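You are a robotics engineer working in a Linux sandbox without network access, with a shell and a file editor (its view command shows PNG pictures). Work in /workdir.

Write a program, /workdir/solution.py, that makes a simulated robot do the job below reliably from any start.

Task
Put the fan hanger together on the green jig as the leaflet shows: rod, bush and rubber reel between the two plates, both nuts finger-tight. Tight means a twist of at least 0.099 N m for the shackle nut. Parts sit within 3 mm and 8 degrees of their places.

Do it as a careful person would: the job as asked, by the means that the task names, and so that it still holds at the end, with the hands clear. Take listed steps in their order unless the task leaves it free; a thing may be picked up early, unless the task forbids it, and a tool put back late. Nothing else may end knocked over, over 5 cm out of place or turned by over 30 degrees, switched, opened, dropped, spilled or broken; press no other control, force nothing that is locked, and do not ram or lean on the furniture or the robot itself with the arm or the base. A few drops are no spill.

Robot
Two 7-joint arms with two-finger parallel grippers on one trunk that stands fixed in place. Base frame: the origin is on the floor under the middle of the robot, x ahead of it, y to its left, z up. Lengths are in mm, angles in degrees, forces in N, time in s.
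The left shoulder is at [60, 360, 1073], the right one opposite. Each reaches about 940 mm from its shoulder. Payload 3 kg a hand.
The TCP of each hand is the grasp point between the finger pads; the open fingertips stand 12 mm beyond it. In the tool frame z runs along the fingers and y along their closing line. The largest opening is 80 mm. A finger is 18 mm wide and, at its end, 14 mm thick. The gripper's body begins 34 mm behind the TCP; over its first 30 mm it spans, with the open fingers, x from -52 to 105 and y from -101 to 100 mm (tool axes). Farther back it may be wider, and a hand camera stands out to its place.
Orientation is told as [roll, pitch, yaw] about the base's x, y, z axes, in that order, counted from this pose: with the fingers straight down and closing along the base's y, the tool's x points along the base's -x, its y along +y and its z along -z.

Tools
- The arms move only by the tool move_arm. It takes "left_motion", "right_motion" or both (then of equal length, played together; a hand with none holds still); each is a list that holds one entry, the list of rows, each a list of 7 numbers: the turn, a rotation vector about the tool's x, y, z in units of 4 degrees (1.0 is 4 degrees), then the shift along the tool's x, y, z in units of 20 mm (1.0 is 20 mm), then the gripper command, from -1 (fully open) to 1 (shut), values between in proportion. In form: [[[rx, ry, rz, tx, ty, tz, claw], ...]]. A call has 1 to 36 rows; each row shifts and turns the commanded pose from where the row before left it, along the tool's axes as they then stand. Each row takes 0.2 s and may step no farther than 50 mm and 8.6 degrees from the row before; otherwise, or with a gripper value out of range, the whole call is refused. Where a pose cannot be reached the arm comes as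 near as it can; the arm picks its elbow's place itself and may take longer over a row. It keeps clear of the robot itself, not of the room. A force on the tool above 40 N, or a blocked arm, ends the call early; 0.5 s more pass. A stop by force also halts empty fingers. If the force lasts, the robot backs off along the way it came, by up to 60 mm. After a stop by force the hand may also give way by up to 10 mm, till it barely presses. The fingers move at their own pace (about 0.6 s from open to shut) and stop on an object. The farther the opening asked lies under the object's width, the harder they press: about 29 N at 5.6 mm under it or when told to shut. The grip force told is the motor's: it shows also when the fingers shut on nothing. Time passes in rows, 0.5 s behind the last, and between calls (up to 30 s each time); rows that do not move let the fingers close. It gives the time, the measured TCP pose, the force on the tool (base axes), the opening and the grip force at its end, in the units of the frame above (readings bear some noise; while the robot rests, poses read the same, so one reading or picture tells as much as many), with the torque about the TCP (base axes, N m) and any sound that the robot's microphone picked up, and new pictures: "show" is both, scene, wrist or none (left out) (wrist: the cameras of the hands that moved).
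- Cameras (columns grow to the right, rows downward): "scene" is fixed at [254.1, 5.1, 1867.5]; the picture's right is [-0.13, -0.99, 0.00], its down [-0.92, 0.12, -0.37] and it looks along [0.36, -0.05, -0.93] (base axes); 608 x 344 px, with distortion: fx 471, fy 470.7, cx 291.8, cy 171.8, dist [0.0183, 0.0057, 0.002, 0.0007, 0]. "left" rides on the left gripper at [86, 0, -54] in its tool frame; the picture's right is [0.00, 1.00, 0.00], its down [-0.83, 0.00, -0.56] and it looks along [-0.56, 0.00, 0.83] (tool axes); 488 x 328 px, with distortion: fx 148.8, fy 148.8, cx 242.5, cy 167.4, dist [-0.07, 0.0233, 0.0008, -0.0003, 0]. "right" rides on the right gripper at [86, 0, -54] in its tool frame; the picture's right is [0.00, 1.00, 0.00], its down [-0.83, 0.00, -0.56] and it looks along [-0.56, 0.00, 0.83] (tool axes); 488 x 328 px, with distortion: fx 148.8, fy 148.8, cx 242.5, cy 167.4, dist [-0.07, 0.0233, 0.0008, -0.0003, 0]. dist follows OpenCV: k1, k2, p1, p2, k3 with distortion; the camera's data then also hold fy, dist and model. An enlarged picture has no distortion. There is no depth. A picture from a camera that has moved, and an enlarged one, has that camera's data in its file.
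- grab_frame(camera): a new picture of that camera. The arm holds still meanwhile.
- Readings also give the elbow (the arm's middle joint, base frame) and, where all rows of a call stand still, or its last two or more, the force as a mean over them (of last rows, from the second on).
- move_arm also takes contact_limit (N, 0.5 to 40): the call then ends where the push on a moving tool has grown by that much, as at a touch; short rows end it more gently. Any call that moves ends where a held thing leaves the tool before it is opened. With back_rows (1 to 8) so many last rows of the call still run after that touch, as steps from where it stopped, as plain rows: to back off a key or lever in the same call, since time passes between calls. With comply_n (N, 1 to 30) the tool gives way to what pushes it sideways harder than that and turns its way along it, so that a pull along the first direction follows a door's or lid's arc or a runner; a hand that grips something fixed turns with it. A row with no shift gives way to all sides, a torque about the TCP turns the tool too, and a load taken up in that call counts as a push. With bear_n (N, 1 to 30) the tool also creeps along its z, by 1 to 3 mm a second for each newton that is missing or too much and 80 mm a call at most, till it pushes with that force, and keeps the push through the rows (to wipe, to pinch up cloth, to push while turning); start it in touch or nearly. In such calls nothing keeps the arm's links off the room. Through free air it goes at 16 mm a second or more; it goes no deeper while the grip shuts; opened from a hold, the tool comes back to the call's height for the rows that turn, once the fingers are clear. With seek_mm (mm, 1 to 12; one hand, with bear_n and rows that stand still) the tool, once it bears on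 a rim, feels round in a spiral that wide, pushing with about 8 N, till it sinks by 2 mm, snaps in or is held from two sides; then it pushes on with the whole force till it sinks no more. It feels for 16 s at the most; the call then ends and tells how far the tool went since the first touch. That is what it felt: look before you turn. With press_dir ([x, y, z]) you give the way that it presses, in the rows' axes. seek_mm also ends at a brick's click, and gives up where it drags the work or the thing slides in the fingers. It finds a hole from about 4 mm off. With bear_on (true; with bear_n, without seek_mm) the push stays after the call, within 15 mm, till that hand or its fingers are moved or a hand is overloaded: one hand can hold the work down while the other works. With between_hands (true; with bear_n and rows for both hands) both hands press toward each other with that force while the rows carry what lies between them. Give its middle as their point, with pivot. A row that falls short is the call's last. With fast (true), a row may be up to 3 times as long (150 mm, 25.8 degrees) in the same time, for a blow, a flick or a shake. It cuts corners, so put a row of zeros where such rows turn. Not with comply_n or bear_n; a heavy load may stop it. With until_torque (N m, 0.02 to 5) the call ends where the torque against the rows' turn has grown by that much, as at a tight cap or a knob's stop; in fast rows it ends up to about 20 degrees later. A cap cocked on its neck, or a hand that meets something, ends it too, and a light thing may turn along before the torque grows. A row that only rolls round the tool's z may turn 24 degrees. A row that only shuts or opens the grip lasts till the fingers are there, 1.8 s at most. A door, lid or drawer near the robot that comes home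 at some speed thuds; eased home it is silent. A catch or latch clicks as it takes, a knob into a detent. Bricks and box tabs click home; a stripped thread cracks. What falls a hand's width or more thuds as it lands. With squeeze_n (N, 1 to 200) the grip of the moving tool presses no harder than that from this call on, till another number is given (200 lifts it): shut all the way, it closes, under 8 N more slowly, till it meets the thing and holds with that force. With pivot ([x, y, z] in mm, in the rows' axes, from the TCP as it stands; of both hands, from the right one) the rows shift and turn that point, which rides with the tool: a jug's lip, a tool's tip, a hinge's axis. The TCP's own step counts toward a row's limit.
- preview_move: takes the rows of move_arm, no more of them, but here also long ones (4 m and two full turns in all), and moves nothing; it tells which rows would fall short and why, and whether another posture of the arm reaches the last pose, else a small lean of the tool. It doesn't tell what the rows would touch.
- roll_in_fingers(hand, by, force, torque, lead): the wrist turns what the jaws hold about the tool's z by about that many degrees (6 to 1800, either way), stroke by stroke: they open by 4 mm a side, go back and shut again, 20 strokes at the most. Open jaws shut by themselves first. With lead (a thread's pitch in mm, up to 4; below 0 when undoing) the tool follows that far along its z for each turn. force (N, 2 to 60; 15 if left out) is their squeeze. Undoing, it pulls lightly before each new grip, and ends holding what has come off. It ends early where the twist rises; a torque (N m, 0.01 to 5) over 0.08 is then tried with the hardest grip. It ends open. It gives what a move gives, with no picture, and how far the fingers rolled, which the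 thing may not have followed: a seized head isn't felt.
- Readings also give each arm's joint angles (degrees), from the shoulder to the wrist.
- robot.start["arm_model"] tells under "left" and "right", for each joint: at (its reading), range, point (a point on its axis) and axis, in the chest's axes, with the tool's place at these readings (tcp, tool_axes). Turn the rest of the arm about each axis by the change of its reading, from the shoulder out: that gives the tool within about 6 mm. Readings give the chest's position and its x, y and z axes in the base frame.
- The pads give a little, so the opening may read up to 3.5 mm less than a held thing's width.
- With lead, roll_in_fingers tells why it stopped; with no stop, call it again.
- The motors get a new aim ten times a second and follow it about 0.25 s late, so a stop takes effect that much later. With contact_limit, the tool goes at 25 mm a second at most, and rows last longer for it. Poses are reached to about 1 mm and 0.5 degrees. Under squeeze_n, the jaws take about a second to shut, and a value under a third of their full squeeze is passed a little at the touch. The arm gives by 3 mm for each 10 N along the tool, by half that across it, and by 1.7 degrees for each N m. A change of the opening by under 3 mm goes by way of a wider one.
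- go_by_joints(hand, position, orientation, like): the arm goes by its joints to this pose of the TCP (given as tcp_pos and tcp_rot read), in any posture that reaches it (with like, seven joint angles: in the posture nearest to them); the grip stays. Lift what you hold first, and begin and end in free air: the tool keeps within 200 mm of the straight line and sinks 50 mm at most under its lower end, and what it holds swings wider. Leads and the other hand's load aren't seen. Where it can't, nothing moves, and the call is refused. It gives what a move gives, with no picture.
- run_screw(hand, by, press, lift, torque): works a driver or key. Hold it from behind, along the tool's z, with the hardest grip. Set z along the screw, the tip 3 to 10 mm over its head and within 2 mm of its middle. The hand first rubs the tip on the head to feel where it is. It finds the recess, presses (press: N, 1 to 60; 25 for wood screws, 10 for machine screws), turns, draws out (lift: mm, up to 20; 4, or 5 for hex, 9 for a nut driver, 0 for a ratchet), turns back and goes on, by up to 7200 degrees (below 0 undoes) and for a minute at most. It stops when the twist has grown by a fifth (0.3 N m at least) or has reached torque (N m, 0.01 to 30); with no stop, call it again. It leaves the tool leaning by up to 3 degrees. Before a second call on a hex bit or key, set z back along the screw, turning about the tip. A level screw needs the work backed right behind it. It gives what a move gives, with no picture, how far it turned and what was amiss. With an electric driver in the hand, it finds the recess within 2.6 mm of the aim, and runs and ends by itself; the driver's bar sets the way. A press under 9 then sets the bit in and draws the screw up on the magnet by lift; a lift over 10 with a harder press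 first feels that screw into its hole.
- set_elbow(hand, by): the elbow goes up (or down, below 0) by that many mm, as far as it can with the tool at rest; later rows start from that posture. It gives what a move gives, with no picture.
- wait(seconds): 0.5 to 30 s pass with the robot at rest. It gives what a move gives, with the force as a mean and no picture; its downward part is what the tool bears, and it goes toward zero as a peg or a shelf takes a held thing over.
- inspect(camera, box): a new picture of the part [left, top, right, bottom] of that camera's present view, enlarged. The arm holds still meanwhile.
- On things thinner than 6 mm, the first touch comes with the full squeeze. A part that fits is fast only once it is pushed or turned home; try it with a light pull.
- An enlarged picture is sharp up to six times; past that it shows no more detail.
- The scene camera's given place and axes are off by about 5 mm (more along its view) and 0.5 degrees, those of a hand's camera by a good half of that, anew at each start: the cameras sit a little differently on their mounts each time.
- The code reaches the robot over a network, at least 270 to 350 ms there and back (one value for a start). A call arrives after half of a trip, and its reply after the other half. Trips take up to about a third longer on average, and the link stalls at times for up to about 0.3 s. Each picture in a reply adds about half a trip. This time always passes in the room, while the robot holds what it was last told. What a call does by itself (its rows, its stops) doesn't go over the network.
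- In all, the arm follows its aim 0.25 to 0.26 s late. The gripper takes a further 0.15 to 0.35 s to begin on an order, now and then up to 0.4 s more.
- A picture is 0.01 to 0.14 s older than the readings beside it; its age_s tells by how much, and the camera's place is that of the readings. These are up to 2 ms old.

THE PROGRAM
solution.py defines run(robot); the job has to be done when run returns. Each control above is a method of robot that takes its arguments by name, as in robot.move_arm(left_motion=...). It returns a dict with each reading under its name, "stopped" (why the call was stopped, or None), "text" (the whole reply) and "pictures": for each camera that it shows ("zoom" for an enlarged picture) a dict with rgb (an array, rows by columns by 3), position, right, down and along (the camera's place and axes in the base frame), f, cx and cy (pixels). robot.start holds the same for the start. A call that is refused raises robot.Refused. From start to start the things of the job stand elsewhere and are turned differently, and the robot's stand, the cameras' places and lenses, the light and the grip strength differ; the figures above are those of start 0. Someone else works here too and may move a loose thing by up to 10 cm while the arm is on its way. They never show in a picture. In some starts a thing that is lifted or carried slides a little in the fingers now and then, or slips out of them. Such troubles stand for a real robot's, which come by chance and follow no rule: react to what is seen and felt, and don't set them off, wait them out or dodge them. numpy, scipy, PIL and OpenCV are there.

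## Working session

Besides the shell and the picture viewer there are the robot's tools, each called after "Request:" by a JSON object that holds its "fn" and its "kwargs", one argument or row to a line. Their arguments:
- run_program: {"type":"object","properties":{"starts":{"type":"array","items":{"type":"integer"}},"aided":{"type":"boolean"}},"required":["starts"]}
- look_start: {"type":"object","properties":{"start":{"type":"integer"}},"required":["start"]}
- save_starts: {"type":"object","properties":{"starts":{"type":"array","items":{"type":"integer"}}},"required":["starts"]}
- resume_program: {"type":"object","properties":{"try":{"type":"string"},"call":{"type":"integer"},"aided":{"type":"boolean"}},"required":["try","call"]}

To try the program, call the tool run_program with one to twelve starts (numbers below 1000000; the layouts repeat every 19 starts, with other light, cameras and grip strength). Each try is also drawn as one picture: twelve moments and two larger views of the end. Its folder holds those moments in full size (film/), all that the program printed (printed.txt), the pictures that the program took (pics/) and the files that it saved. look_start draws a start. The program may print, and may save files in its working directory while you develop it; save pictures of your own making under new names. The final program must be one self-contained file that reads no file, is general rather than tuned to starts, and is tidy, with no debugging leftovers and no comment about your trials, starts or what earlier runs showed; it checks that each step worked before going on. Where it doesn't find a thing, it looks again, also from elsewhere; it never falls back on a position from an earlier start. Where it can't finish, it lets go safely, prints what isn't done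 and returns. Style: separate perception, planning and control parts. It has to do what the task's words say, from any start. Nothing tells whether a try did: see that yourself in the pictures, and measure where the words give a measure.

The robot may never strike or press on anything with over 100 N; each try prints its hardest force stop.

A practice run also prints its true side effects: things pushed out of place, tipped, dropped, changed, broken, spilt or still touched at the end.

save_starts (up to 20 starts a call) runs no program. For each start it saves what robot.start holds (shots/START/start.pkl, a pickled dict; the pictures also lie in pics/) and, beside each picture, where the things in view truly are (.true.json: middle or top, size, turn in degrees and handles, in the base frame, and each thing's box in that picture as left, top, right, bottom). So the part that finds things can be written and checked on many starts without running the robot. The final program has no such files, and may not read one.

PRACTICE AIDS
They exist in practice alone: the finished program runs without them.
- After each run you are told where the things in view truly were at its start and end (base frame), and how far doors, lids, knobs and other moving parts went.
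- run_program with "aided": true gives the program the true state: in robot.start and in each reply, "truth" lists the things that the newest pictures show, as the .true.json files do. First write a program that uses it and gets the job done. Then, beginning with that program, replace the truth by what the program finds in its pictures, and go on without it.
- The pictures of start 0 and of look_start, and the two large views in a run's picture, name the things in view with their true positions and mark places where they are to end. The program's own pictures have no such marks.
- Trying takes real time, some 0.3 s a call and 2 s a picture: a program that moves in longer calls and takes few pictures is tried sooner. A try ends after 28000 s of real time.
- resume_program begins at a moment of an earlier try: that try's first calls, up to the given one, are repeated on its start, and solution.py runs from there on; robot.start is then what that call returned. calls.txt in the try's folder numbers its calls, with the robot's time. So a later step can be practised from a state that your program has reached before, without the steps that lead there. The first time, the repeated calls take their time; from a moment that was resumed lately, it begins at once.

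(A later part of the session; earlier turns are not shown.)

View /workdir/v/a.png

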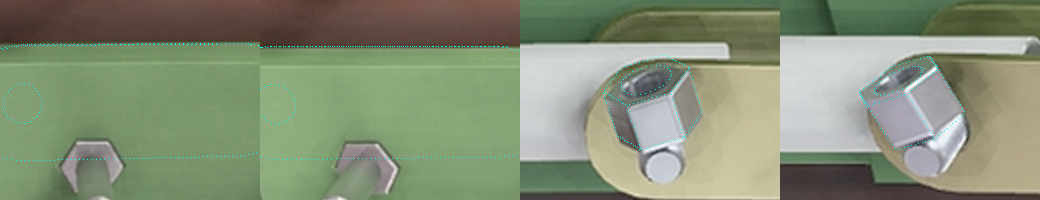

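```bash
cd /workdir && wc -l src/*.py && cat src/a_geometry.py src/b_parts.py
```

```text
  173 src/a_geometry.py
  251 src/b_parts.py
  215 src/c_vision.py
  343 src/d_finding.py
  343 src/e_planning.py
  574 src/f_control.py
 1899 total
"""Puts the fan hanger together on the green jig, in the order of the leaflet.

The file has four parts: geometry, perception, planning and control.
Lengths are in mm, angles in degrees and forces in N, all in the robot's base frame.
"""
import itertools
from dataclasses import dataclass, replace
from functools import lru_cache

import cv2
import numpy as np
from scipy import ndimage
from scipy.spatial import KDTree
from scipy.spatial.transform import Rotation

# ======================================================================================
# Geometry: poses and the shapes of the parts
# ======================================================================================

X, Y, Z = np.eye(3)


def unit(v):
    return v / np.maximum(np.linalg.norm(v, axis=-1, keepdims=True), 1e-12)


def turn(axis, degrees):
    return Rotation.from_rotvec(np.asarray(axis, float) * degrees, degrees=True).as_matrix()


def turn_vector(matrix):
    return Rotation.from_matrix(matrix).as_rotvec(degrees=True)


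def wrap(angle, period=360.0):
    return (angle + period / 2) % period - period / 2


def heading(v):
    return float(np.degrees(np.arctan2(v[1], v[0])))


def angle_between(a, b):
    return float(np.degrees(np.arccos(np.clip(unit(a) @ unit(b), -1, 1))))


def flat_distance(a, b):
    return float(np.hypot(a[0] - b[0], a[1] - b[1]))


class Pose:
    """A rigid frame: origin p, axes in the columns of R."""

    def __init__(self, p=(0, 0, 0), R=np.eye(3)):
        self.p, self.R = np.array(p, float), np.array(R, float)

    def __matmul__(self, other):
        return Pose(self.p + self.R @ other.p, self.R @ other.R)

    def __call__(self, points):
        return np.asarray(points, float) @ self.R.T + self.p

    def inverse(self):
        return Pose(-self.R.T @ self.p, self.R.T)

    def shifted(self, by):
        return Pose(self.p + by, self.R)

    def spun(self, degrees):
        return self @ Pose(R=turn(Z, degrees))

    def nudged(self, step):
        """Shifted by step[:3] and turned by step[3:], both in its own axes."""
        return self @ Pose(step[:3], turn(step[3:], 1))


def ring(radius, z, count=32):
    a = np.arange(count) * 2 * np.pi / count
    return np.c_[radius * np.cos(a), radius * np.sin(a), np.full(count, float(z))]


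def hexagon(across_flats, z):
    return ring(across_flats / np.sqrt(3), z, 6)


def rectangle(x0, x1, y0, y1, z):
    return np.array([[x0, y0, z], [x1, y0, z], [x1, y1, z], [x0, y1, z]], float)


def lattice(x0, x1, y0, y1, z0, z1, spacing):
    """Points that fill a box."""
    spans = [np.linspace(a, b, int(np.ceil((b - a) / spacing)) + 1)
             for a, b in ((x0, x1), (y0, y1), (z0, z1))]
    return np.stack(np.meshgrid(*spans), -1).reshape(-1, 3)


class Solid:
    """A convex body between two outlines; a rounded one has no creases on its side."""

    def __init__(self, bottom, top, rounded=False, capped=(True, True)):
        self.corners = np.vstack([bottom, top])
        middle = self.corners.mean(0)
        after = np.roll(np.arange(len(bottom)), -1)
        cap = unit(np.cross(bottom - bottom.mean(0), bottom[after] - bottom.mean(0)).sum(0))
        anchors = np.vstack([bottom, bottom[0], top[0]])
        normals = np.vstack([unit(np.cross(bottom[after] - bottom, top - bottom)), cap, cap])
        normals *= np.sign(((anchors - middle) * normals).sum(1))[:, None]
        self.normals, self.offsets = normals, (normals * anchors).sum(1)
        self.edges = []
        for i, j in enumerate(after):
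            self.edges.append((bottom[j], top[j], normals[i], normals[j], rounded))
            for outline, normal, shown in zip((bottom, top), normals[-2:], capped):
                if shown:
                    self.edges.append((outline[i], outline[j], normals[i], normal, False))

    def hides(self, eye, points, margin):
        """For each point, whether the line of sight runs through the body grown by margin."""
        room = self.offsets + margin - self.normals @ eye
        rate = (points - eye) @ self.normals.T + 1e-12
        crossing = room / rate
        enter = np.where(rate < 0, crossing, 0).max(1)
        leave = np.where(rate > 0, crossing, 1).min(1)
        return np.maximum(enter, 0) < np.minimum(leave, 1)


def box(x0, x1, y0, y1, z0, z1, **options):
    return Solid(rectangle(x0, x1, y0, y1, z0), rectangle(x0, x1, y0, y1, z1), **options)


def cylinder(radius, z0, z1, **options):
    return Solid(ring(radius, z0), ring(radius, z1), rounded=True, **options)


class Shape:
    """Convex bodies and the rims of holes in them, with points spread along all edges.

    Rough bodies only take up room: their edges are not looked for.
    """

    def __init__(self, solids, rims=(), spacing=1.0, rough=()):
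        self.solids = [*solids, *rough]
        edges = [edge for solid in solids for edge in solid.edges]
        for outline, normal in rims:
            edges += [(a, b, normal, normal, False)
                      for a, b in zip(outline, np.roll(outline, -1, 0))]
        rows = []
        for a, b, face, other_face, rounded in edges:
            length = np.linalg.norm(b - a)
            count = max(1, round(length / spacing))
            rows += [(a + (b - a) * (k + 0.5) / count, (b - a) / length, face, other_face,
                      rounded, length / count) for k in range(count)]
        (self.points, self.tangents, self.faces, self.other_faces,
         self.rounded, self.lengths) = map(np.array, zip(*rows))
        self.corners = np.vstack([solid.corners for solid in self.solids])
        self.low, self.high = self.corners.min(0), self.corners.max(0)

    def hides(self, pose, eye, points, margin=0.0):
        to_local = pose.inverse()
        eye, points = to_local(eye), to_local(points)
        return np.any([solid.hides(eye, points, margin) for solid in self.solids], axis=0)

    def near(self, pose, points, margin):
        """For each point, whether it is within margin of the box around the shape."""
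        local = pose.inverse()(points)
        return np.linalg.norm(local - np.clip(local, self.low, self.high), axis=-1) < margin

    def seen_from(self, eye):
        """Indices of the edge points that show from an eye given in the shape's frame."""
        sight = eye - self.points
        first = (sight * self.faces).sum(1) > 0
        second = (sight * self.other_faces).sum(1) > 0
        index = np.flatnonzero(np.where(self.rounded, first != second, first | second))
        return index[~self.hides(Pose(), eye, self.points[index], -0.1)]


BENCH = 800.0            # height of the bench top
PITCH = 52.0             # between the two bolts
JIG_TOP = 11.5           # the pocket block's top over the bench
POCKET_FLOOR = 7.4
BOLT_LENGTH, HEAD_HEIGHT = 44.3, 5.3
PLATE_THICKNESS, SPACER_HEIGHT, NUT_HEIGHT = 3.0, 21.0, 9.0
ROD_RADIUS, ROD_HALF, ROD_HOLE = 10.5, 115.0, 102.0
THREAD_LEAD = 1.25
PAD = 4.0                # the middle of the finger pads along the tool's z
PLAIN_END = 4.8          # how far a nut slides onto a bolt before the thread takes it


def bore(radius, z0, z1, x=0.0):
    return [(ring(radius, z0) + x * X, -Z), (ring(radius, z1) + x * X, Z)]


def jig_shape():
    """Origin on the bench under the inner pocket, x toward the saddle."""
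    return Shape([box(-82, 28, -26, 26, 0, JIG_TOP), box(28, 198, -26, 26, 0, 4)],
                 [(hexagon(13.75, JIG_TOP) + x * X, Z) for x in (0, -PITCH)],
                 rough=[box(160, 174, -24, 24, 4, 34)])


def bolt_shape():
    """Origin under the head, z toward the tip."""
    neck = BOLT_LENGTH - 2
    return Shape([Solid(hexagon(13, 0), hexagon(13, HEAD_HEIGHT)),
                  cylinder(3.95, HEAD_HEIGHT, neck, capped=(False, False)),
                  Solid(ring(3.95, neck), ring(3, BOLT_LENGTH), True, (False, True))], spacing=0.8)


def plate_shape():
    """Origin in the middle of the underside, x through the holes."""
    a = np.linspace(-np.pi / 2, np.pi / 2, 21)
    end = np.c_[PITCH / 2 + 13 * np.cos(a), 13 * np.sin(a), 0 * a]
    outline = np.vstack([end, -end])
    return Shape([Solid(outline, outline + PLATE_THICKNESS * Z, True)],
                 [rim for x in (-PITCH / 2, PITCH / 2) for rim in bore(4.5, 0, PLATE_THICKNESS, x)])


def rod_shape():
    """Origin in the middle, x along the tube, z along its cross holes."""
    hole = ring(4.5, 0)
    hole[:, 2] = np.sqrt(ROD_RADIUS ** 2 - hole[:, 1] ** 2)
    ends = [ring(ROD_RADIUS, x)[:, [2, 0, 1]] for x in (-ROD_HALF, ROD_HALF)]
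    return Shape([Solid(*ends, True)], [(hole * [1, 1, s] + x * X, s * Z)
                                        for x in (-ROD_HOLE, ROD_HOLE) for s in (1, -1)])


def reel_shape():
    """Origin in the middle of the underside; both flanges have a chamfer outside."""
    top = SPACER_HEIGHT
    return Shape([Solid(ring(18.5, 0), ring(20, 1.5), True, (True, False)), cylinder(20, 1.5, 3.5),
                  cylinder(12, 3.5, top - 3.5, capped=(False, False)),
                  cylinder(20, top - 3.5, top - 1.5),
                  Solid(ring(20, top - 1.5), ring(18.5, top), True, (False, True))],
                 bore(6.3, 0, top))


def bush_shape():
    top = SPACER_HEIGHT
    return Shape([Solid(ring(5.5, 0), ring(6, 0.5), True, (True, False)),
                  cylinder(6, 0.5, top - 0.5, capped=(True, False)),
                  Solid(ring(6, top - 0.5), ring(5.5, top), True, (False, True))], bore(4.8, 0, top))


def nut_shape():
    return Shape([Solid(hexagon(13, 0), hexagon(13, NUT_HEIGHT))], bore(4.35, 0, NUT_HEIGHT), 0.7)


def board_shape():
    """The board that the plates are laid out on, but for its rails. Origin between the plates."""
    return Shape([box(-55, 55, -44.5, 51.5, 0, 6), box(-45, 45, 53.5, 86.5, 0, 16)], spacing=2)


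def cradle_shape():
    """What the rod is laid out on. Origin on the bench under the rod's middle."""
    return Shape([box(-100, 100, -19, 19, 0, 6)], spacing=2,
                 rough=[box(x - 6, x + 6, -19, 19, 6, 24) for x in (-75, 75)])


def resting(height, tilt=0):
    return Pose((BENCH + height) * Z, turn(X, tilt))


@dataclass(frozen=True, eq=False)
class Grip:
    """How the pads go on a part."""
    hold: tuple               # the point between them
    width: float
    play: float = 6.5         # between the part and each open pad
    cost: float = 0.0
    swing: int = 0            # from the usual heading; at 90 they close on the part's ends
    slide: float = 0.0        # how far their middle stands beside the hold

    @property
    def opening(self):
        return self.width + 2 * self.play


def makeshifts(*grips):
    """From (hold, width, swing): narrow grips that just get a part away from what hems it in."""
    return tuple(Grip(hold, width, min(2.2, 40 - width / 2), 15 + abs(slide) + swing / 4, swing, slide)
                 for hold, width, swing in grips for slide in (0, 6, -6))


@dataclass(frozen=True, eq=False)
class Kind:
    """A sort of thing: how it looks, how it may lie and how it is held."""
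    name: str
    shape: Shape
    period: int = 360         # a turn about z that leaves it as it was
    rests: tuple = ()         # poses that it is laid out in, the usual one first
    tilts: tuple = ()         # how it may lie after a fall
    focus: tuple = (0, 0, 0)  # the point to look at
    extent: float = 0.0       # and how much around it
    likeness: float = 0.8     # the share of its edges that tells it from other things
    grips: tuple = ()
    makeshifts: tuple = ()
    sides: tuple = (0,)       # headings in its frame at which the hand's camera may stand
    overhang: float = -1.0    # how far the fingertips may reach under it
    settles: float = 30.0     # the tilt from which it safely falls back on its foot
    mouth: tuple = (0, 0, 0)  # the point that goes on or in first

    @property
    def middle(self):
        return (self.shape.low + self.shape.high) / 2

    @property
    def radius(self):
        return np.linalg.norm(self.shape.corners - self.middle, axis=1).max()

    @property
    def long(self):
        return self.period == 180


ROUND = 15
JIG = jig_shape()
BOARD, CRADLE = Kind("board", board_shape()), Kind("cradle", cradle_shape())
BOLT = Kind("bolt", bolt_shape(), 60,
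            rests=(resting(0), resting(4.5), resting(6.5, 94)), tilts=(0, 94, 80, 108, 65, 45, 25),
            focus=(0, 0, 20), extent=25, likeness=0.65,
            grips=(Grip((0, 0, 33), 7.9), Grip((0, 0, 36.5), 7.9, cost=3)),
            makeshifts=makeshifts(((0, 0, 2.6), 14, 0), ((0, 0, 22), 7.9, 0), ((0, 0, 38), 7.9, 0),
                                  ((0, 0, BOLT_LENGTH / 2), BOLT_LENGTH, 90)),
            sides=(0, 15, 30, 45), settles=8)
PLATE = Kind("plate", plate_shape(), 180,
             rests=(resting(16), resting(0)), tilts=(0, 10, 22, 36),
             focus=(0, 0, 1.5), extent=40, likeness=0.78,
             grips=(Grip((0, 0, 2.5), 26, 1.8),),
             makeshifts=makeshifts(*(((x, 0, 2.5), 26, 0) for x in (-26, -9, 9, 26)), ((0, 0, 2.5), 78, 90)),
             overhang=6)
BUSH = Kind("bush", bush_shape(), ROUND,
            rests=(resting(0), resting(4.5), resting(6, 90)), tilts=(0, 90, 68, 45, 22),
            focus=(0, 0, 10), extent=18, likeness=0.7,
            grips=(Grip((0, 0, 11), 12), Grip((0, 0, 15), 12, cost=3)),
            makeshifts=makeshifts(((0, 0, 15), 12, 0), ((0, 0, 10.5), SPACER_HEIGHT, 90)),
            settles=16)
REEL = Kind("reel", reel_shape(), ROUND,
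            rests=(resting(0), resting(4.5)), tilts=(0, 90, 15, 75, 30, 60, 45),
            focus=(0, 0, 10), extent=26, likeness=0.5,
            grips=(Grip((0, 0, 10), 39),),
            makeshifts=makeshifts(((0, 0, 12), 40, 0), ((0, 0, 10.5), SPACER_HEIGHT, 90)))
ROD = Kind("rod", rod_shape(), 180,
           rests=(resting(25.7), resting(ROD_RADIUS)), tilts=(0, 8),
           focus=(-85, 0, 5), extent=36, likeness=0.75,
           grips=(Grip((-22, 0, -1), 21, 5), Grip((-40, 0, -1), 21, 5, cost=3)),
           makeshifts=makeshifts(((0, 0, 0), 21, 0), ((-30, 0, 0), 21, 0), ((30, 0, 0), 21, 0)),
           sides=(180,), settles=0, mouth=(-ROD_HOLE, 0, -ROD_RADIUS))
NUT = Kind("nut", nut_shape(), 60,
           rests=(resting(0), resting(4.5)), tilts=(0, 90, 25, 55),
           focus=(0, 0, 5), extent=14, likeness=0.68,
           grips=(Grip((0, 0, 4.5), 13), Grip((0, 0, 7.5), 13, cost=3)),
           makeshifts=makeshifts(*(((0, 0, 4.5), 13, swing) for swing in (0, 20, 40)),
                                 ((0, 0, 4.5), NUT_HEIGHT, 90)))
NUT_GRIP = NUT.grips[0]
KINDS = (ROD, PLATE, REEL, NUT, BUSH, BOLT)     # the easiest to tell first


@dataclass(eq=False)
class Part:
    kind: Kind
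    pose: Pose
    askew: bool = False       # it may lean on something, as after a fall
    parked: bool = False      # it has been put on a free spot

    @property
    def body(self):
        return self.kind.shape, self.pose

    @property
    def middle(self):
        return self.pose(self.kind.middle)

    @property
    def tilt(self):
        return angle_between(self.pose.R[:, 2], Z)

    @property
    def upright(self):
        return self.tilt < 40

    @property
    def foot(self):
        return self.pose(self.kind.shape.corners)[:, 2].min()

    def covers(self, point, margin):
        return bool(self.kind.shape.near(self.pose, point, margin))

    def ends_up(self):
        """The part with either end as its top, where both are alike and that end is not the lower."""
        if self.kind is BOLT:
            return [self]
        over = Part(self.kind, self.pose @ Pose(2 * self.kind.middle, turn(X, 180)), self.askew)
        return sorted((part for part in (self, over) if part.tilt < 110), key=lambda part: part.tilt)


@dataclass(frozen=True, eq=False)
class Step:
    """A step of the leaflet. Places and heights are in the jig's frame."""
    name: str
    kind: Kind
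    place: tuple              # where the part is let go
    period: int               # a turn about z that fits as well
    entry: float              # the height at which its mouth meets its guide
    guides: tuple = ()        # the steps whose parts it goes over; none for a pocket


def leaflet():
    tips = POCKET_FLOOR + BOLT_LENGTH
    lower = POCKET_FLOOR + HEAD_HEIGHT
    spacers = lower + PLATE_THICKNESS
    upper = spacers + SPACER_HEIGHT
    outer = Step("outer bolt", BOLT, (-PITCH, 0, POCKET_FLOOR), 60, JIG_TOP)
    inner = Step("inner bolt", BOLT, (0, 0, POCKET_FLOOR), 60, JIG_TOP)
    bush = Step("bush", BUSH, (-PITCH, 0, spacers), ROUND, tips, (outer,))
    return (outer, inner,
            Step("lower plate", PLATE, (-PITCH / 2, 0, lower), 180, tips, (outer, inner)),
            bush,
            Step("reel", REEL, (-PITCH, 0, spacers), ROUND, upper, (bush,)),
            Step("rod", ROD, (ROD_HOLE, 0, spacers + ROD_RADIUS), 360, tips, (inner,)),
            Step("upper plate", PLATE, (-PITCH / 2, 0, upper), 180, tips, (outer, inner)),
            Step("outer nut", NUT, (-PITCH, 0, tips - PLAIN_END), ROUND, tips, (outer,)),
            Step("inner nut", NUT, (0, 0, tips - PLAIN_END), ROUND, tips, (inner,)))


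STEPS = leaflet()
NUT_SEAT = POCKET_FLOOR + HEAD_HEIGHT + 2 * PLATE_THICKNESS + SPACER_HEIGHT
```

```bash
cd /workdir && cat src/f_control.py
```

```text
# ======================================================================================
# Control: the arms, and the job step by step
# ======================================================================================

class Setback(Exception):
    """Something went wrong that another try may mend."""


@dataclass
class Station:
    """A place from which the bench was surveyed, and what it showed."""
    side: str
    tool: Pose
    view: View


class Arm:
    def __init__(self, robot, side):
        self.robot, self.side, self.readings = robot, side, robot.start
        self.asked_opening = 80.0
        self.correction = Pose()
        self.calibrated = False
        self.kind = self.grip = None      # what it holds, and how
        self.gripped = self.held = None   # its pose in the tool's frame, at first and now

    def read(self, name):
        return np.asarray(self.readings[f"{self.side}_{name}"], float)

    @property
    def tool(self):
        axes = Rotation.from_euler("xyz", self.read("tcp_rot"), degrees=True).as_matrix()
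        return Pose(self.read("tcp_pos"), axes @ DOWN)

    @property
    def load(self):
        return Part(self.kind, self.tool @ self.held)

    @property
    def points(self):
        points = hand_points(float(self.read("opening")))
        return np.vstack([points, load_points(self.kind, self.held)]) if self.kind else points

    def play(self, steps, **limits):
        """Plays steps given in the tool's frame. Tells whether one of the limits ended them."""
        claw = 1 - self.asked_opening / 40
        rows = [np.round([*turn_vector(step.R) / 4, *step.p / 20, claw], 6).tolist() for step in steps]
        self.readings = self.robot.move_arm(**{f"{self.side}_motion": [rows]}, **limits)
        stopped = self.readings["stopped"] or ""
        slipped = "left the tool" in stopped
        if self.kind and (slipped or self.read("opening") < self.grip.width - 4.5):
            name = self.kind.name
            self.let_go()
            raise Setback(f"the {name} is not in the fingers")
        if stopped and not slipped and "asked" not in stopped:
            raise Setback(stopped)
        return "asked" in stopped

    def follow(self, poses, **limits):
        for first in range(0, len(poses), 36):
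            chunk = [self.tool, *poses[first:first + 36]]
            if first:
                self.expect(poses[first - 1])
            if self.play([a.inverse() @ b for a, b in itertools.pairwise(chunk)], **limits):
                return True
        return False

    def expect(self, pose):
        if np.linalg.norm(self.tool.p - pose.p) > 9 or angle_between(self.tool.R[:, 1], pose.R[:, 1]) > 4:
            raise Setback(f"the {self.side} arm fell short")

    def move(self, pose, step=20.0):
        self.follow([*between(self.side, self.tool, pose, step), pose])
        self.expect(pose)

    def feel(self, pose, step, limit=4.0):
        """Moves slowly, exactly and yielding sideways. Tells whether it touched something."""
        return self.follow(between(self.side, self.tool, pose, step), contact_limit=limit, comply_n=4)

    def set_jaws(self, opening):
        self.asked_opening = opening
        self.play([Pose()])

    def let_go(self):
        self.kind = None
        self.set_jaws(self.grip.opening)

    def view(self, picture):
        return View(picture, self.correction, hand_bodies(self.tool, float(self.read("opening"))))

    def glance(self):
        return self.view(self.robot.grab_frame(camera=self.side)["pictures"][self.side])

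    def enlarge(self, frame):
        return self.view(self.robot.inspect(camera=self.side, box=frame)["pictures"]["zoom"])

    def look(self, point, extent):
        """An enlarged view of what lies within extent of a point."""
        picture = self.robot.start["pictures"][self.side]
        local = (self.tool @ CAMERA_MOUNT @ self.correction).inverse()(point)
        middle = cv2.projectPoints(local[None], np.zeros(3), np.zeros(3), *lens(picture))[0].ravel()
        size = np.array(np.shape(picture["rgb"])[1::-1])
        half = size / 2 * np.clip(2 * extent * picture["f"] / max(local[2], 30) / size[1], 1 / 6, 0.9)
        middle = np.clip(middle, half, size - half)
        return self.enlarge(np.rint([*(middle - half), *(middle + half)]).astype(int).tolist())


class Fitter:
    """Does the job, checking each move by sight or touch."""

    TRIES = 14
    FRAME = [122, 38, 363, 200]                 # the bench in a hand's picture from on high
    SEATED_TWIST, TIGHT_TWIST = 0.09, 0.18      # N m
    PROBES = ((0, 0), (1, 0), (-1, 0), (0, 1), (0, -1), (1, 1), (-1, -1), (1, -1), (-1, 1),
              (2, 0), (-2, 0), (0, 2), (0, -2))

    def __init__(self, robot):
        self.robot = robot
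        self.arms = {side: Arm(robot, side) for side in SIGN}
        self.arm = self.arms["right"]
        self.scene = Scene()
        self.planner = Planner(self.scene)
        self.bar = None           # the green thing that is taken for the jig
        self.false_bars = []
        self.surveys = 0
        self.stations = []        # those of the first survey
        self.tight = set()
        self.sought = None        # the part being fetched, as it lay

    # ---- getting about

    @property
    def hands(self):
        return {side: arm.tool for side, arm in self.arms.items()}

    def travel(self, pose):
        arm = self.arm
        arm.follow([*self.planner.route(arm.side, arm.tool, pose, arm.points), pose])
        arm.expect(pose)

    def park(self):
        self.travel(Pose([390, 480 * SIGN[self.arm.side], 1100], DOWN))

    def use(self, side):
        if side != self.arm.side:
            self.park()
            self.arm = self.arms[side]
        return self.arm

    def rise(self):
        self.arm.move(lifted_to(self.arm.tool, CLEAR, self.arm.points), 10)

    # ---- finding things

    def find_bar(self):
        """Finds the jig by its colour, in the first pictures or from other places."""
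        views = [View(picture) for picture in self.robot.start["pictures"].values()]
        for x, y in itertools.product((480, 600), (-200, 0, 200)):
            bars = [bar for view in views for bar in green_bars(view)
                    if sum(flat_distance(bar.p, other.p) < 20 for other in self.false_bars) < 2]
            if bars:
                return min(bars, key=lambda bar: sum(flat_distance(bar.p, other.p) for other in bars))
            arm = self.use("left" if y > 0 else "right")
            self.travel(Pose([x, y, 1100], DOWN))
            views = [arm.glance()]
        raise Setback("the jig is not to be seen")

    def calibrate(self, jig):
        """Measures the jig and the hand camera's place on the hand."""
        arm = self.arm
        along = min((-26, 30, 90, 150),
                    key=lambda x: x + 8 * max(flat_distance(jig(x * X), shoulder(arm.side)) - 795, 0))
        views = []
        for roll in SIGN[arm.side] * np.array([115, 0, -115]):
            self.travel(upright_tool(arm.side, jig([along, 0, 95]), roll))
            views.append(arm.look(jig([along, 0, 8]), 70 if along < 0 else 95))
        for shift in ((0, 0, 0), *ring(7, 0, 6)):
            correction, measured = calibrate(views, jig.shifted(shift), [8, 8, 2])
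            if min(match(view, JIG, measured)[0] for view in views) > 0.7:
                arm.correction, arm.calibrated, self.scene.jig[arm.side] = correction, True, measured
                return
        raise Setback("the jig does not show clearly from close by")

    def survey(self):
        """Looks over the whole bench from above, each time from other places."""
        scene, stations, points = self.scene, [], []
        self.bar = self.bar or self.find_bar()
        ahead, aside = ((-50, 0), (-85, 25), (-25, -25))[self.surveys % 3]
        self.surveys += 1
        for side in sorted(SIGN, key=lambda side: side != self.arm.side):
            arm, wide, enlarged = self.use(side), [], []
            arm.asked_opening = 80.0
            for k in range(5):
                offset = [ahead - 50 * (k % 2), SIGN[side] * (310 - 70 * k) + aside, 260]
                tool = Pose(upright_tool(side, self.bar.p + offset, 0).p, DOWN)
                self.travel(tool)
                wide.append(arm.glance())
                enlarged.append(arm.enlarge(self.FRAME))
                stations.append(Station(side, tool, enlarged[-1]))
            if not arm.calibrated:
                jig = next(iter(scene.jig.values()), None) or find_jig(enlarged, self.bar)
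                if jig is None:
                    self.false_bars.append(self.bar)
                    self.bar = None
                    raise Setback("the green thing is not the jig")
                scene.set_surface(surface_points(wide))
                self.calibrate(jig)
                for view in wide + enlarged:
                    view.correct(arm.correction)
            points.append(surface_points(wide))
        scene.loose = [part for part in scene.loose if part.askew]
        scene.set_surface(np.vstack(points))
        views = [station.view for station in stations]
        scene.add_parts(Overlay(views, self.bar.p - 40 * X, (230, 520)), side)
        self.stations = self.stations or stations

    def look_for(self, kind, places, lenience=0.0):
        """Looks for a stray part where the bench has changed since the first survey, and at places."""
        scene, side, examined = self.scene, self.arm.side, []
        stations = sorted(self.stations, key=lambda station: 60 * (station.side != side)
                          + flat_distance(station.view.camera.p + 100 * X, places[0]))
        for station in sorted(stations, key=lambda station: station.side != stations[0].side):
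            arm = self.use(station.side)
            arm.asked_opening = 80.0
            self.travel(station.tool)
            others, spots = scene.loose + scene.assembly(arm.side), []
            for spot in changed_spots(station.view, arm.enlarge(self.FRAME), kind, scene.laid_out, others) + places:
                if sum(flat_distance(spot, other) < 14 for other in examined + 2 * spots) < 2:
                    spots.append(spot)
            if not spots:
                continue
            examined += spots
            extent = 1.4 * kind.radius + 25
            views = [arm.look(spot, extent) for spot in spots]
            self.travel(next(other.tool for other in stations if other.side == arm.side
                             and flat_distance(other.tool.p, station.tool.p) > 100))
            blockers = [(JIG, scene.jig[arm.side]), *(other.body for other in others)]
            for spot, view in zip(spots, views):
                part = recognize([view, arm.look(spot, extent)], kind, spot, others, blockers, lenience)
                if part:
                    scene.loose.insert(0, part)
                    return

    def plan(self, step):
        """The transfer of a part that has fallen on a step's place, or else of one that would do for it."""
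        def wanted():
            return ([part for part in scene.loose if part.askew and part.covers(place, 11)]
                    + [part for part in scene.loose if part.kind is step.kind])

        scene = self.scene
        place = scene.jig[self.arm.side](np.add(step.place, step.kind.mouth))
        if not wanted():
            self.survey()
        if not wanted():
            self.look_for(step.kind, [place], min(0.03 * self.surveys, 0.15) * step.kind.likeness)
        for part in wanted():
            transfer = self.planner.transfer(part, step, self.hands, SIGN)
            if transfer:
                return transfer
        scene.loose = [part for part in scene.loose if part.kind is not step.kind]
        raise Setback(f"no {step.kind.name} is to be seen within reach")

    # ---- taking a part

    def sight(self, part, views):
        """Takes one more view of a loose part and measures it anew."""
        views.append(self.arm.look(part.pose(part.kind.focus), part.kind.extent + 5))
        others = self.scene.assembly(self.arm.side) + self.scene.loose
        pose = locate(views, part, [other.body for other in others if other is not part])
        if pose is None:
            self.scene.mistaken.append(part)
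            raise Setback(f"the {part.kind.name} is not where it was seen")
        part.pose = pose

    def approach(self, transfer, step):
        """Measures a part from close by. Gives the transfer as planned anew from there."""
        arm, part, views = self.use(transfer.side), transfer.part, []
        arm.asked_opening = transfer.grip.opening
        part.pose = transfer.tool @ transfer.held
        try:
            self.travel(self.planner.lookout(transfer))
            self.sight(part, views)
            transfer = self.planner.transfer(part, step, self.hands, [arm.side]) or transfer
            part.pose = transfer.tool @ transfer.held
            self.travel(lifted_to(transfer.tool.shifted(30 * Z), CLEAR, arm.points))
            if arm.feel(transfer.tool.shifted(16 * Z), 5, 5.0):
                raise Setback(f"the hand met something over the {part.kind.name}")
            self.sight(part, views)
        finally:
            self.planner.shunned.append((arm.side, transfer.tool))
        return transfer

    def take(self, transfer):
        """Feels the open fingers down beside a part, grips it and lifts it."""
        arm, part, grip = self.arm, transfer.part, transfer.grip
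        tool = part.pose @ transfer.held.inverse()
        spare = max(part.pose(grip.hold)[2] - 1.5 - tool(FINGERTIPS)[:, 2].min(), 1.0)
        for aside in (0, 0.45, -0.45):
            target = tool @ Pose(aside * grip.play * Y)
            arm.feel(target.shifted((arm.tool.p[2] + 1.5 - target.p[2]) * Z), 2.5, 10.0)
            if not arm.feel(target, 2.5, 5.0) or arm.tool.p[2] < tool.p[2] + min(spare, 2.5):
                break
        if arm.tool.p[2] > tool.p[2] + spare:
            raise Setback(f"the fingers met something beside the {part.kind.name}")
        self.scene.loose.remove(part)
        arm.kind, arm.grip, arm.held = part.kind, grip, transfer.held
        arm.set_jaws(0.0)
        held = arm.tool.inverse() @ part.pose
        arm.gripped = arm.held = held.shifted(-held(grip.hold)[1] * Y)
        self.planner.shunned.pop()
        self.rise()

    def check_hold(self, blockers=()):
        """Measures how the part sits in the fingers, and tells whether it shows there."""
        arm = self.arm
        view = arm.look(arm.load.pose(arm.kind.focus), arm.kind.extent)
        held = locate_held(view, arm.kind, arm.tool, arm.gripped, blockers)
        arm.held = held or arm.held
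        return held is not None

    # ---- putting it down

    def easiest(self, targets):
        arm = self.arm
        cost, target = self.planner.best_target(arm.side, arm.kind, arm.grip, arm.held, targets,
                                                self.planner.terrain(arm.side))
        if cost == np.inf:
            raise Setback(f"the {arm.kind.name} cannot be put there as it is held")
        return target

    def hover(self, targets):
        """Carries the part over the easiest of the targets, and gives that."""
        arm, target = self.arm, self.easiest(targets)
        self.travel(lifted_to(target @ arm.held.inverse(), CLEAR + 3, arm.points))
        return target

    def set_down(self, targets):
        """Lowers the part in the hand till it touches, and lets go."""
        arm, target = self.arm, self.hover(targets)
        self.check_hold()
        tool = target @ arm.held.inverse()
        if not arm.feel(tool.shifted(10 * Z), 4):
            arm.feel(tool.shifted(-12 * Z), 1.2, 3.0)
        part = Part(arm.kind, target, askew=True, parked=True)
        if part.tilt < arm.kind.settles + 1 and part.foot < BENCH + 0.5:
            righted = turn(unit(np.cross(target.R[:, 2], Z)), part.tilt) @ target.R
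            part.pose = lifted_to(Pose(target.p * [1, 1, 0], righted), BENCH, arm.kind.shape.corners)
            part.askew = False
        self.scene.loose.insert(0, part)
        self.sought = None
        arm.let_go()
        self.rise()

    def put_aside(self):
        """Empties the hand: where its part stood before, or else on a free spot."""
        arm, part = self.arm, self.sought
        self.rise()
        spot = self.planner.free_spot(arm.load, arm.tool.p)
        lying = not (part.upright or part.kind.long)
        targets = resting_poses(arm.kind, arm.held, spot, not lying, lying)
        self.set_down(targets if part.askew else [part.pose, *targets])

    def sight_seat(self, step, seat):
        """The seat as it follows from a look at the jig and at the parts that guide this one."""
        arm, scene = self.arm, self.scene
        in_jig = scene.jig[arm.side].inverse() @ seat
        view = arm.look(scene.jig[arm.side]([in_jig(arm.kind.mouth)[0], 0, step.entry / 2 + 6]), 38)
        scene.refit_jig(arm.side, view, [arm.load.body])
        for guide in step.guides:
            pose = scene.see_fitted(arm.side, view, guide, scene.fitted[guide],
                                    [0.4, 0.4, 0, 0, 0, 0], [arm.load.body]) or scene.fitted[guide]
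            in_jig = in_jig.shifted((pose.p - guide.place) * [1, 1, 0] / len(step.guides))
        return scene.jig[arm.side] @ in_jig

    def insert(self, step, seats):
        """Feels the part in the hand onto its guide and down to its seat, and lets go."""
        arm, kind = self.arm, step.kind
        seat = self.hover(seats)
        if not self.check_hold():
            raise Setback(f"the {kind.name} does not sit in the fingers as it should")
        seat = self.sight_seat(step, seat)
        depth = BENCH + step.entry - seat(kind.mouth)[2]
        stride = 1.4 if step.guides else 0.55

        def height():
            return (arm.load.pose(kind.mouth) - seat(kind.mouth))[2]

        def bring(target, level, pace, limit=4.0):
            return arm.feel(target.shifted(level * Z) @ arm.held.inverse(), pace, limit)

        bring(seat, depth + 5, 4)
        for probe in self.PROBES:
            target = seat.shifted(turn(Z, tool_yaw(arm.tool)) @ [*probe, 0] * stride)
            bring(target, depth + 2, 1.5, 10.0)
            touched = bring(target, -5, 1.5)
            self.check_hold(self.scene.bodies(arm.side))
            fingertips = arm.tool(FINGERTIPS)[:, 2].min() - seat(kind.mouth)[2]
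            if touched and min(height(), fingertips) < 2.0:
                arm.let_go()
                self.rise()
                return seat
            arm.feel(arm.tool.shifted((depth + 2 - height()) * Z), 4, 20.0)
        raise Setback(f"the {step.name} does not go into its place")

    def sits(self, step, pose):
        """Tells by sight whether a step's part sits at a pose in the jig's frame."""
        arm, kind = self.arm, step.kind
        view = arm.look((self.scene.jig[arm.side] @ pose)(kind.focus), kind.extent + 3)
        spin = {ROUND: 0, 60: 10}.get(kind.period, 1)
        seen = self.scene.see_fitted(arm.side, view, step, pose, [0.5, 0.5, 1.5, 0.5, 0.5, spin])
        if seen is None or np.linalg.norm(seen(kind.mouth) - pose(kind.mouth)) > 2.5:
            return False
        self.scene.fitted[step] = seen
        return True

    def confirm(self, step, pose):
        """Makes sure that a step's part sits in its place, if need be from other sides."""
        arm, rolls = self.arm, [0, 70, -70]
        while not self.sits(step, pose):
            if not rolls:
                raise Setback(f"the {step.name} is not seen in its place")
            point = (self.scene.jig[arm.side] @ pose)(step.kind.focus)
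            self.travel(upright_tool(arm.side, point + 70 * Z, rolls.pop(0)))

    def fit_part(self):
        """Fits the part of the first step that is not done, if need be by way of a free spot."""
        step = self.scene.next_step
        for _ in range(8):
            transfer = self.plan(step)
            self.sought = transfer.part
            transfer = self.approach(transfer, step)
            seat = self.planner.seat_of(self.arm.side, transfer.part, step)
            if seat:
                self.scene.loose.remove(transfer.part)
                self.rise()
            else:
                self.take(transfer)
                if not transfer.direct:
                    self.set_down(transfer.targets)
                    continue
                seat = self.insert(step, transfer.targets)
            self.confirm(step, self.scene.jig[self.arm.side].inverse() @ seat)
            self.sought = None
            return
        raise Setback(f"there is no way to bring the {step.kind.name} to its place")

    def recover(self):
        """After a setback: empties the hand, and looks for what has gone astray or been knocked."""
        arm, scene = self.arm, self.scene
        if arm.kind:
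            self.put_aside()
        elif arm.asked_opening == 0:
            arm.set_jaws(NUT_GRIP.opening)
        self.rise()
        if self.sought:
            lost, self.sought = self.sought, None
            scene.loose = [part for part in scene.loose if part is not lost]
            self.look_for(lost.kind, [np.array([*arm.tool.p[:2], BENCH + 25]), lost.middle,
                                      scene.jig[arm.side](scene.next_step.place)])
            if all(step.kind is BOLT for step in scene.fitted):
                self.review(list(scene.fitted))

    def review(self, steps):
        """Makes sure that the parts of some finished steps are still in their places."""
        for step in steps:
            pose = self.scene.fitted.pop(step)
            self.sought = Part(step.kind, self.scene.jig[self.arm.side] @ pose)
            self.confirm(step, pose)
            self.sought = None

    # ---- the nuts

    def screw(self, grip, foot, degrees, sink, pace, twist):
        """Turns the tool clockwise about a nut, sinking. Tells whether the twist rose to the limit."""
        count = int(abs(degrees) / pace) + 1
        along = Pose(foot - sink / count * Z, turn(Z, -degrees / count)) @ Pose(-foot)
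        return any(self.arm.play([grip.inverse() @ along @ grip] * min(count - done, 36), until_torque=twist)
                   for done in range(0, count, 36))

    def tighten(self, step):
        """Runs a nut down stroke by stroke till it sits on the plate and bears the full twist."""
        choice = self.planner.strokes(step, self.arm.side)
        if not choice:
            self.survey()
            raise Setback(f"no hand has room to turn the {step.name}")
        side, lean, highest, lowest = choice
        arm, scene = self.use(side), self.scene
        pace, seated = 7.5 if lean else 22.0, step in self.tight

        def next_grip():
            nut = scene.jig[side] @ scene.fitted[step]
            yaw = highest - (highest - heading(nut.R[:, 0])) % 60
            return tool_on_nut(nut.p, yaw, lean), nut.p, yaw

        def watch_nut():
            if not any(self.sits(step, scene.fitted[step].spun(a)) for a in (0, 20, -20)):
                raise Setback(f"the {step.name} is not seen on its bolt")

        arm.asked_opening = NUT_GRIP.opening
        self.travel(lifted_to(next_grip()[0], CLEAR))
        scene.refit_jig(side, arm.look(scene.jig[side]([step.place[0], 0, 20]), 45))
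        for _ in range(60):
            watch_nut()
            grip, foot, yaw = next_grip()
            if arm.feel(grip, 4, 8.0) and arm.tool.p[2] > grip.p[2] + 3:
                raise Setback(f"the fingers met something beside the {step.name}")
            arm.set_jaws(0.0)
            if abs(arm.read("opening") - NUT_GRIP.width) > 2.5:
                raise Setback(f"the fingers missed the {step.name}")
            room = min(yaw - lowest, 90) if seated else yaw - lowest
            limits = (2.5, self.TIGHT_TWIST) if seated else (pace, self.SEATED_TWIST)
            stopped = self.screw(grip, foot, room, room / 360 * THREAD_LEAD, *limits)
            turned = (yaw - tool_yaw(arm.tool) + 20) % 360 - 20
            arm.set_jaws(NUT_GRIP.opening)
            sunk = turned / 360 * THREAD_LEAD
            scene.fitted[step] = scene.fitted[step].spun(-turned).shifted(-sunk * Z)
            if seated and stopped:
                break
            seated = stopped
            arm.play([Pose(6 * Z @ arm.tool.R)])
            if self.screw(grip, foot, yaw - turned - next_grip()[2], 0, pace, self.SEATED_TWIST):
                raise Setback(f"the open fingers met something by the {step.name}")
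        else:
            raise Setback(f"the {step.name} does not get tight")
        watch_nut()
        self.rise()
        if scene.fitted[step].p[2] > NUT_SEAT + 1.5:
            raise Setback(f"the {step.name} binds before it reaches the plate")
        self.tight.add(step)

    # ---- the whole job

    def persist(self, action, *arguments):
        for attempt in itertools.count(1):
            try:
                if attempt > 1:
                    self.recover()
                return action(*arguments)
            except (Setback, self.robot.Refused) as setback:
                if attempt == self.TRIES:
                    raise
                print(f"Trying again: {setback}")

    def assemble(self):
        """Follows the leaflet; at the end the first nut is tried again, as the plate may settle."""
        self.persist(self.use, "left")
        self.persist(self.survey)
        for step in STEPS:
            while step not in self.scene.fitted:
                self.persist(self.fit_part)
            if step.kind is NUT:
                self.persist(self.tighten, step)
        self.persist(self.tighten, STEPS[-2])
        self.review(STEPS[-4:])

    def withdraw(self):
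        """Leaves the work with empty hands."""
        if not self.arm.kind:
            self.sought = None
        self.recover()
        self.park()


def run(robot):
    fitter = Fitter(robot)
    for stage in (fitter.assemble, lambda: fitter.persist(fitter.withdraw)):
        try:
            stage()
        except (Setback, robot.Refused) as setback:
            print(f"Giving up: {setback}")
    undone = [f"{step.name} not fitted" for step in STEPS if step not in fitter.scene.fitted]
    undone += [f"{step.name} not tight" for step in STEPS if step.kind is NUT and step not in fitter.tight]
    print("Not done: " + ", ".join(undone) if undone else "The hanger is together and both nuts are tight.")
```

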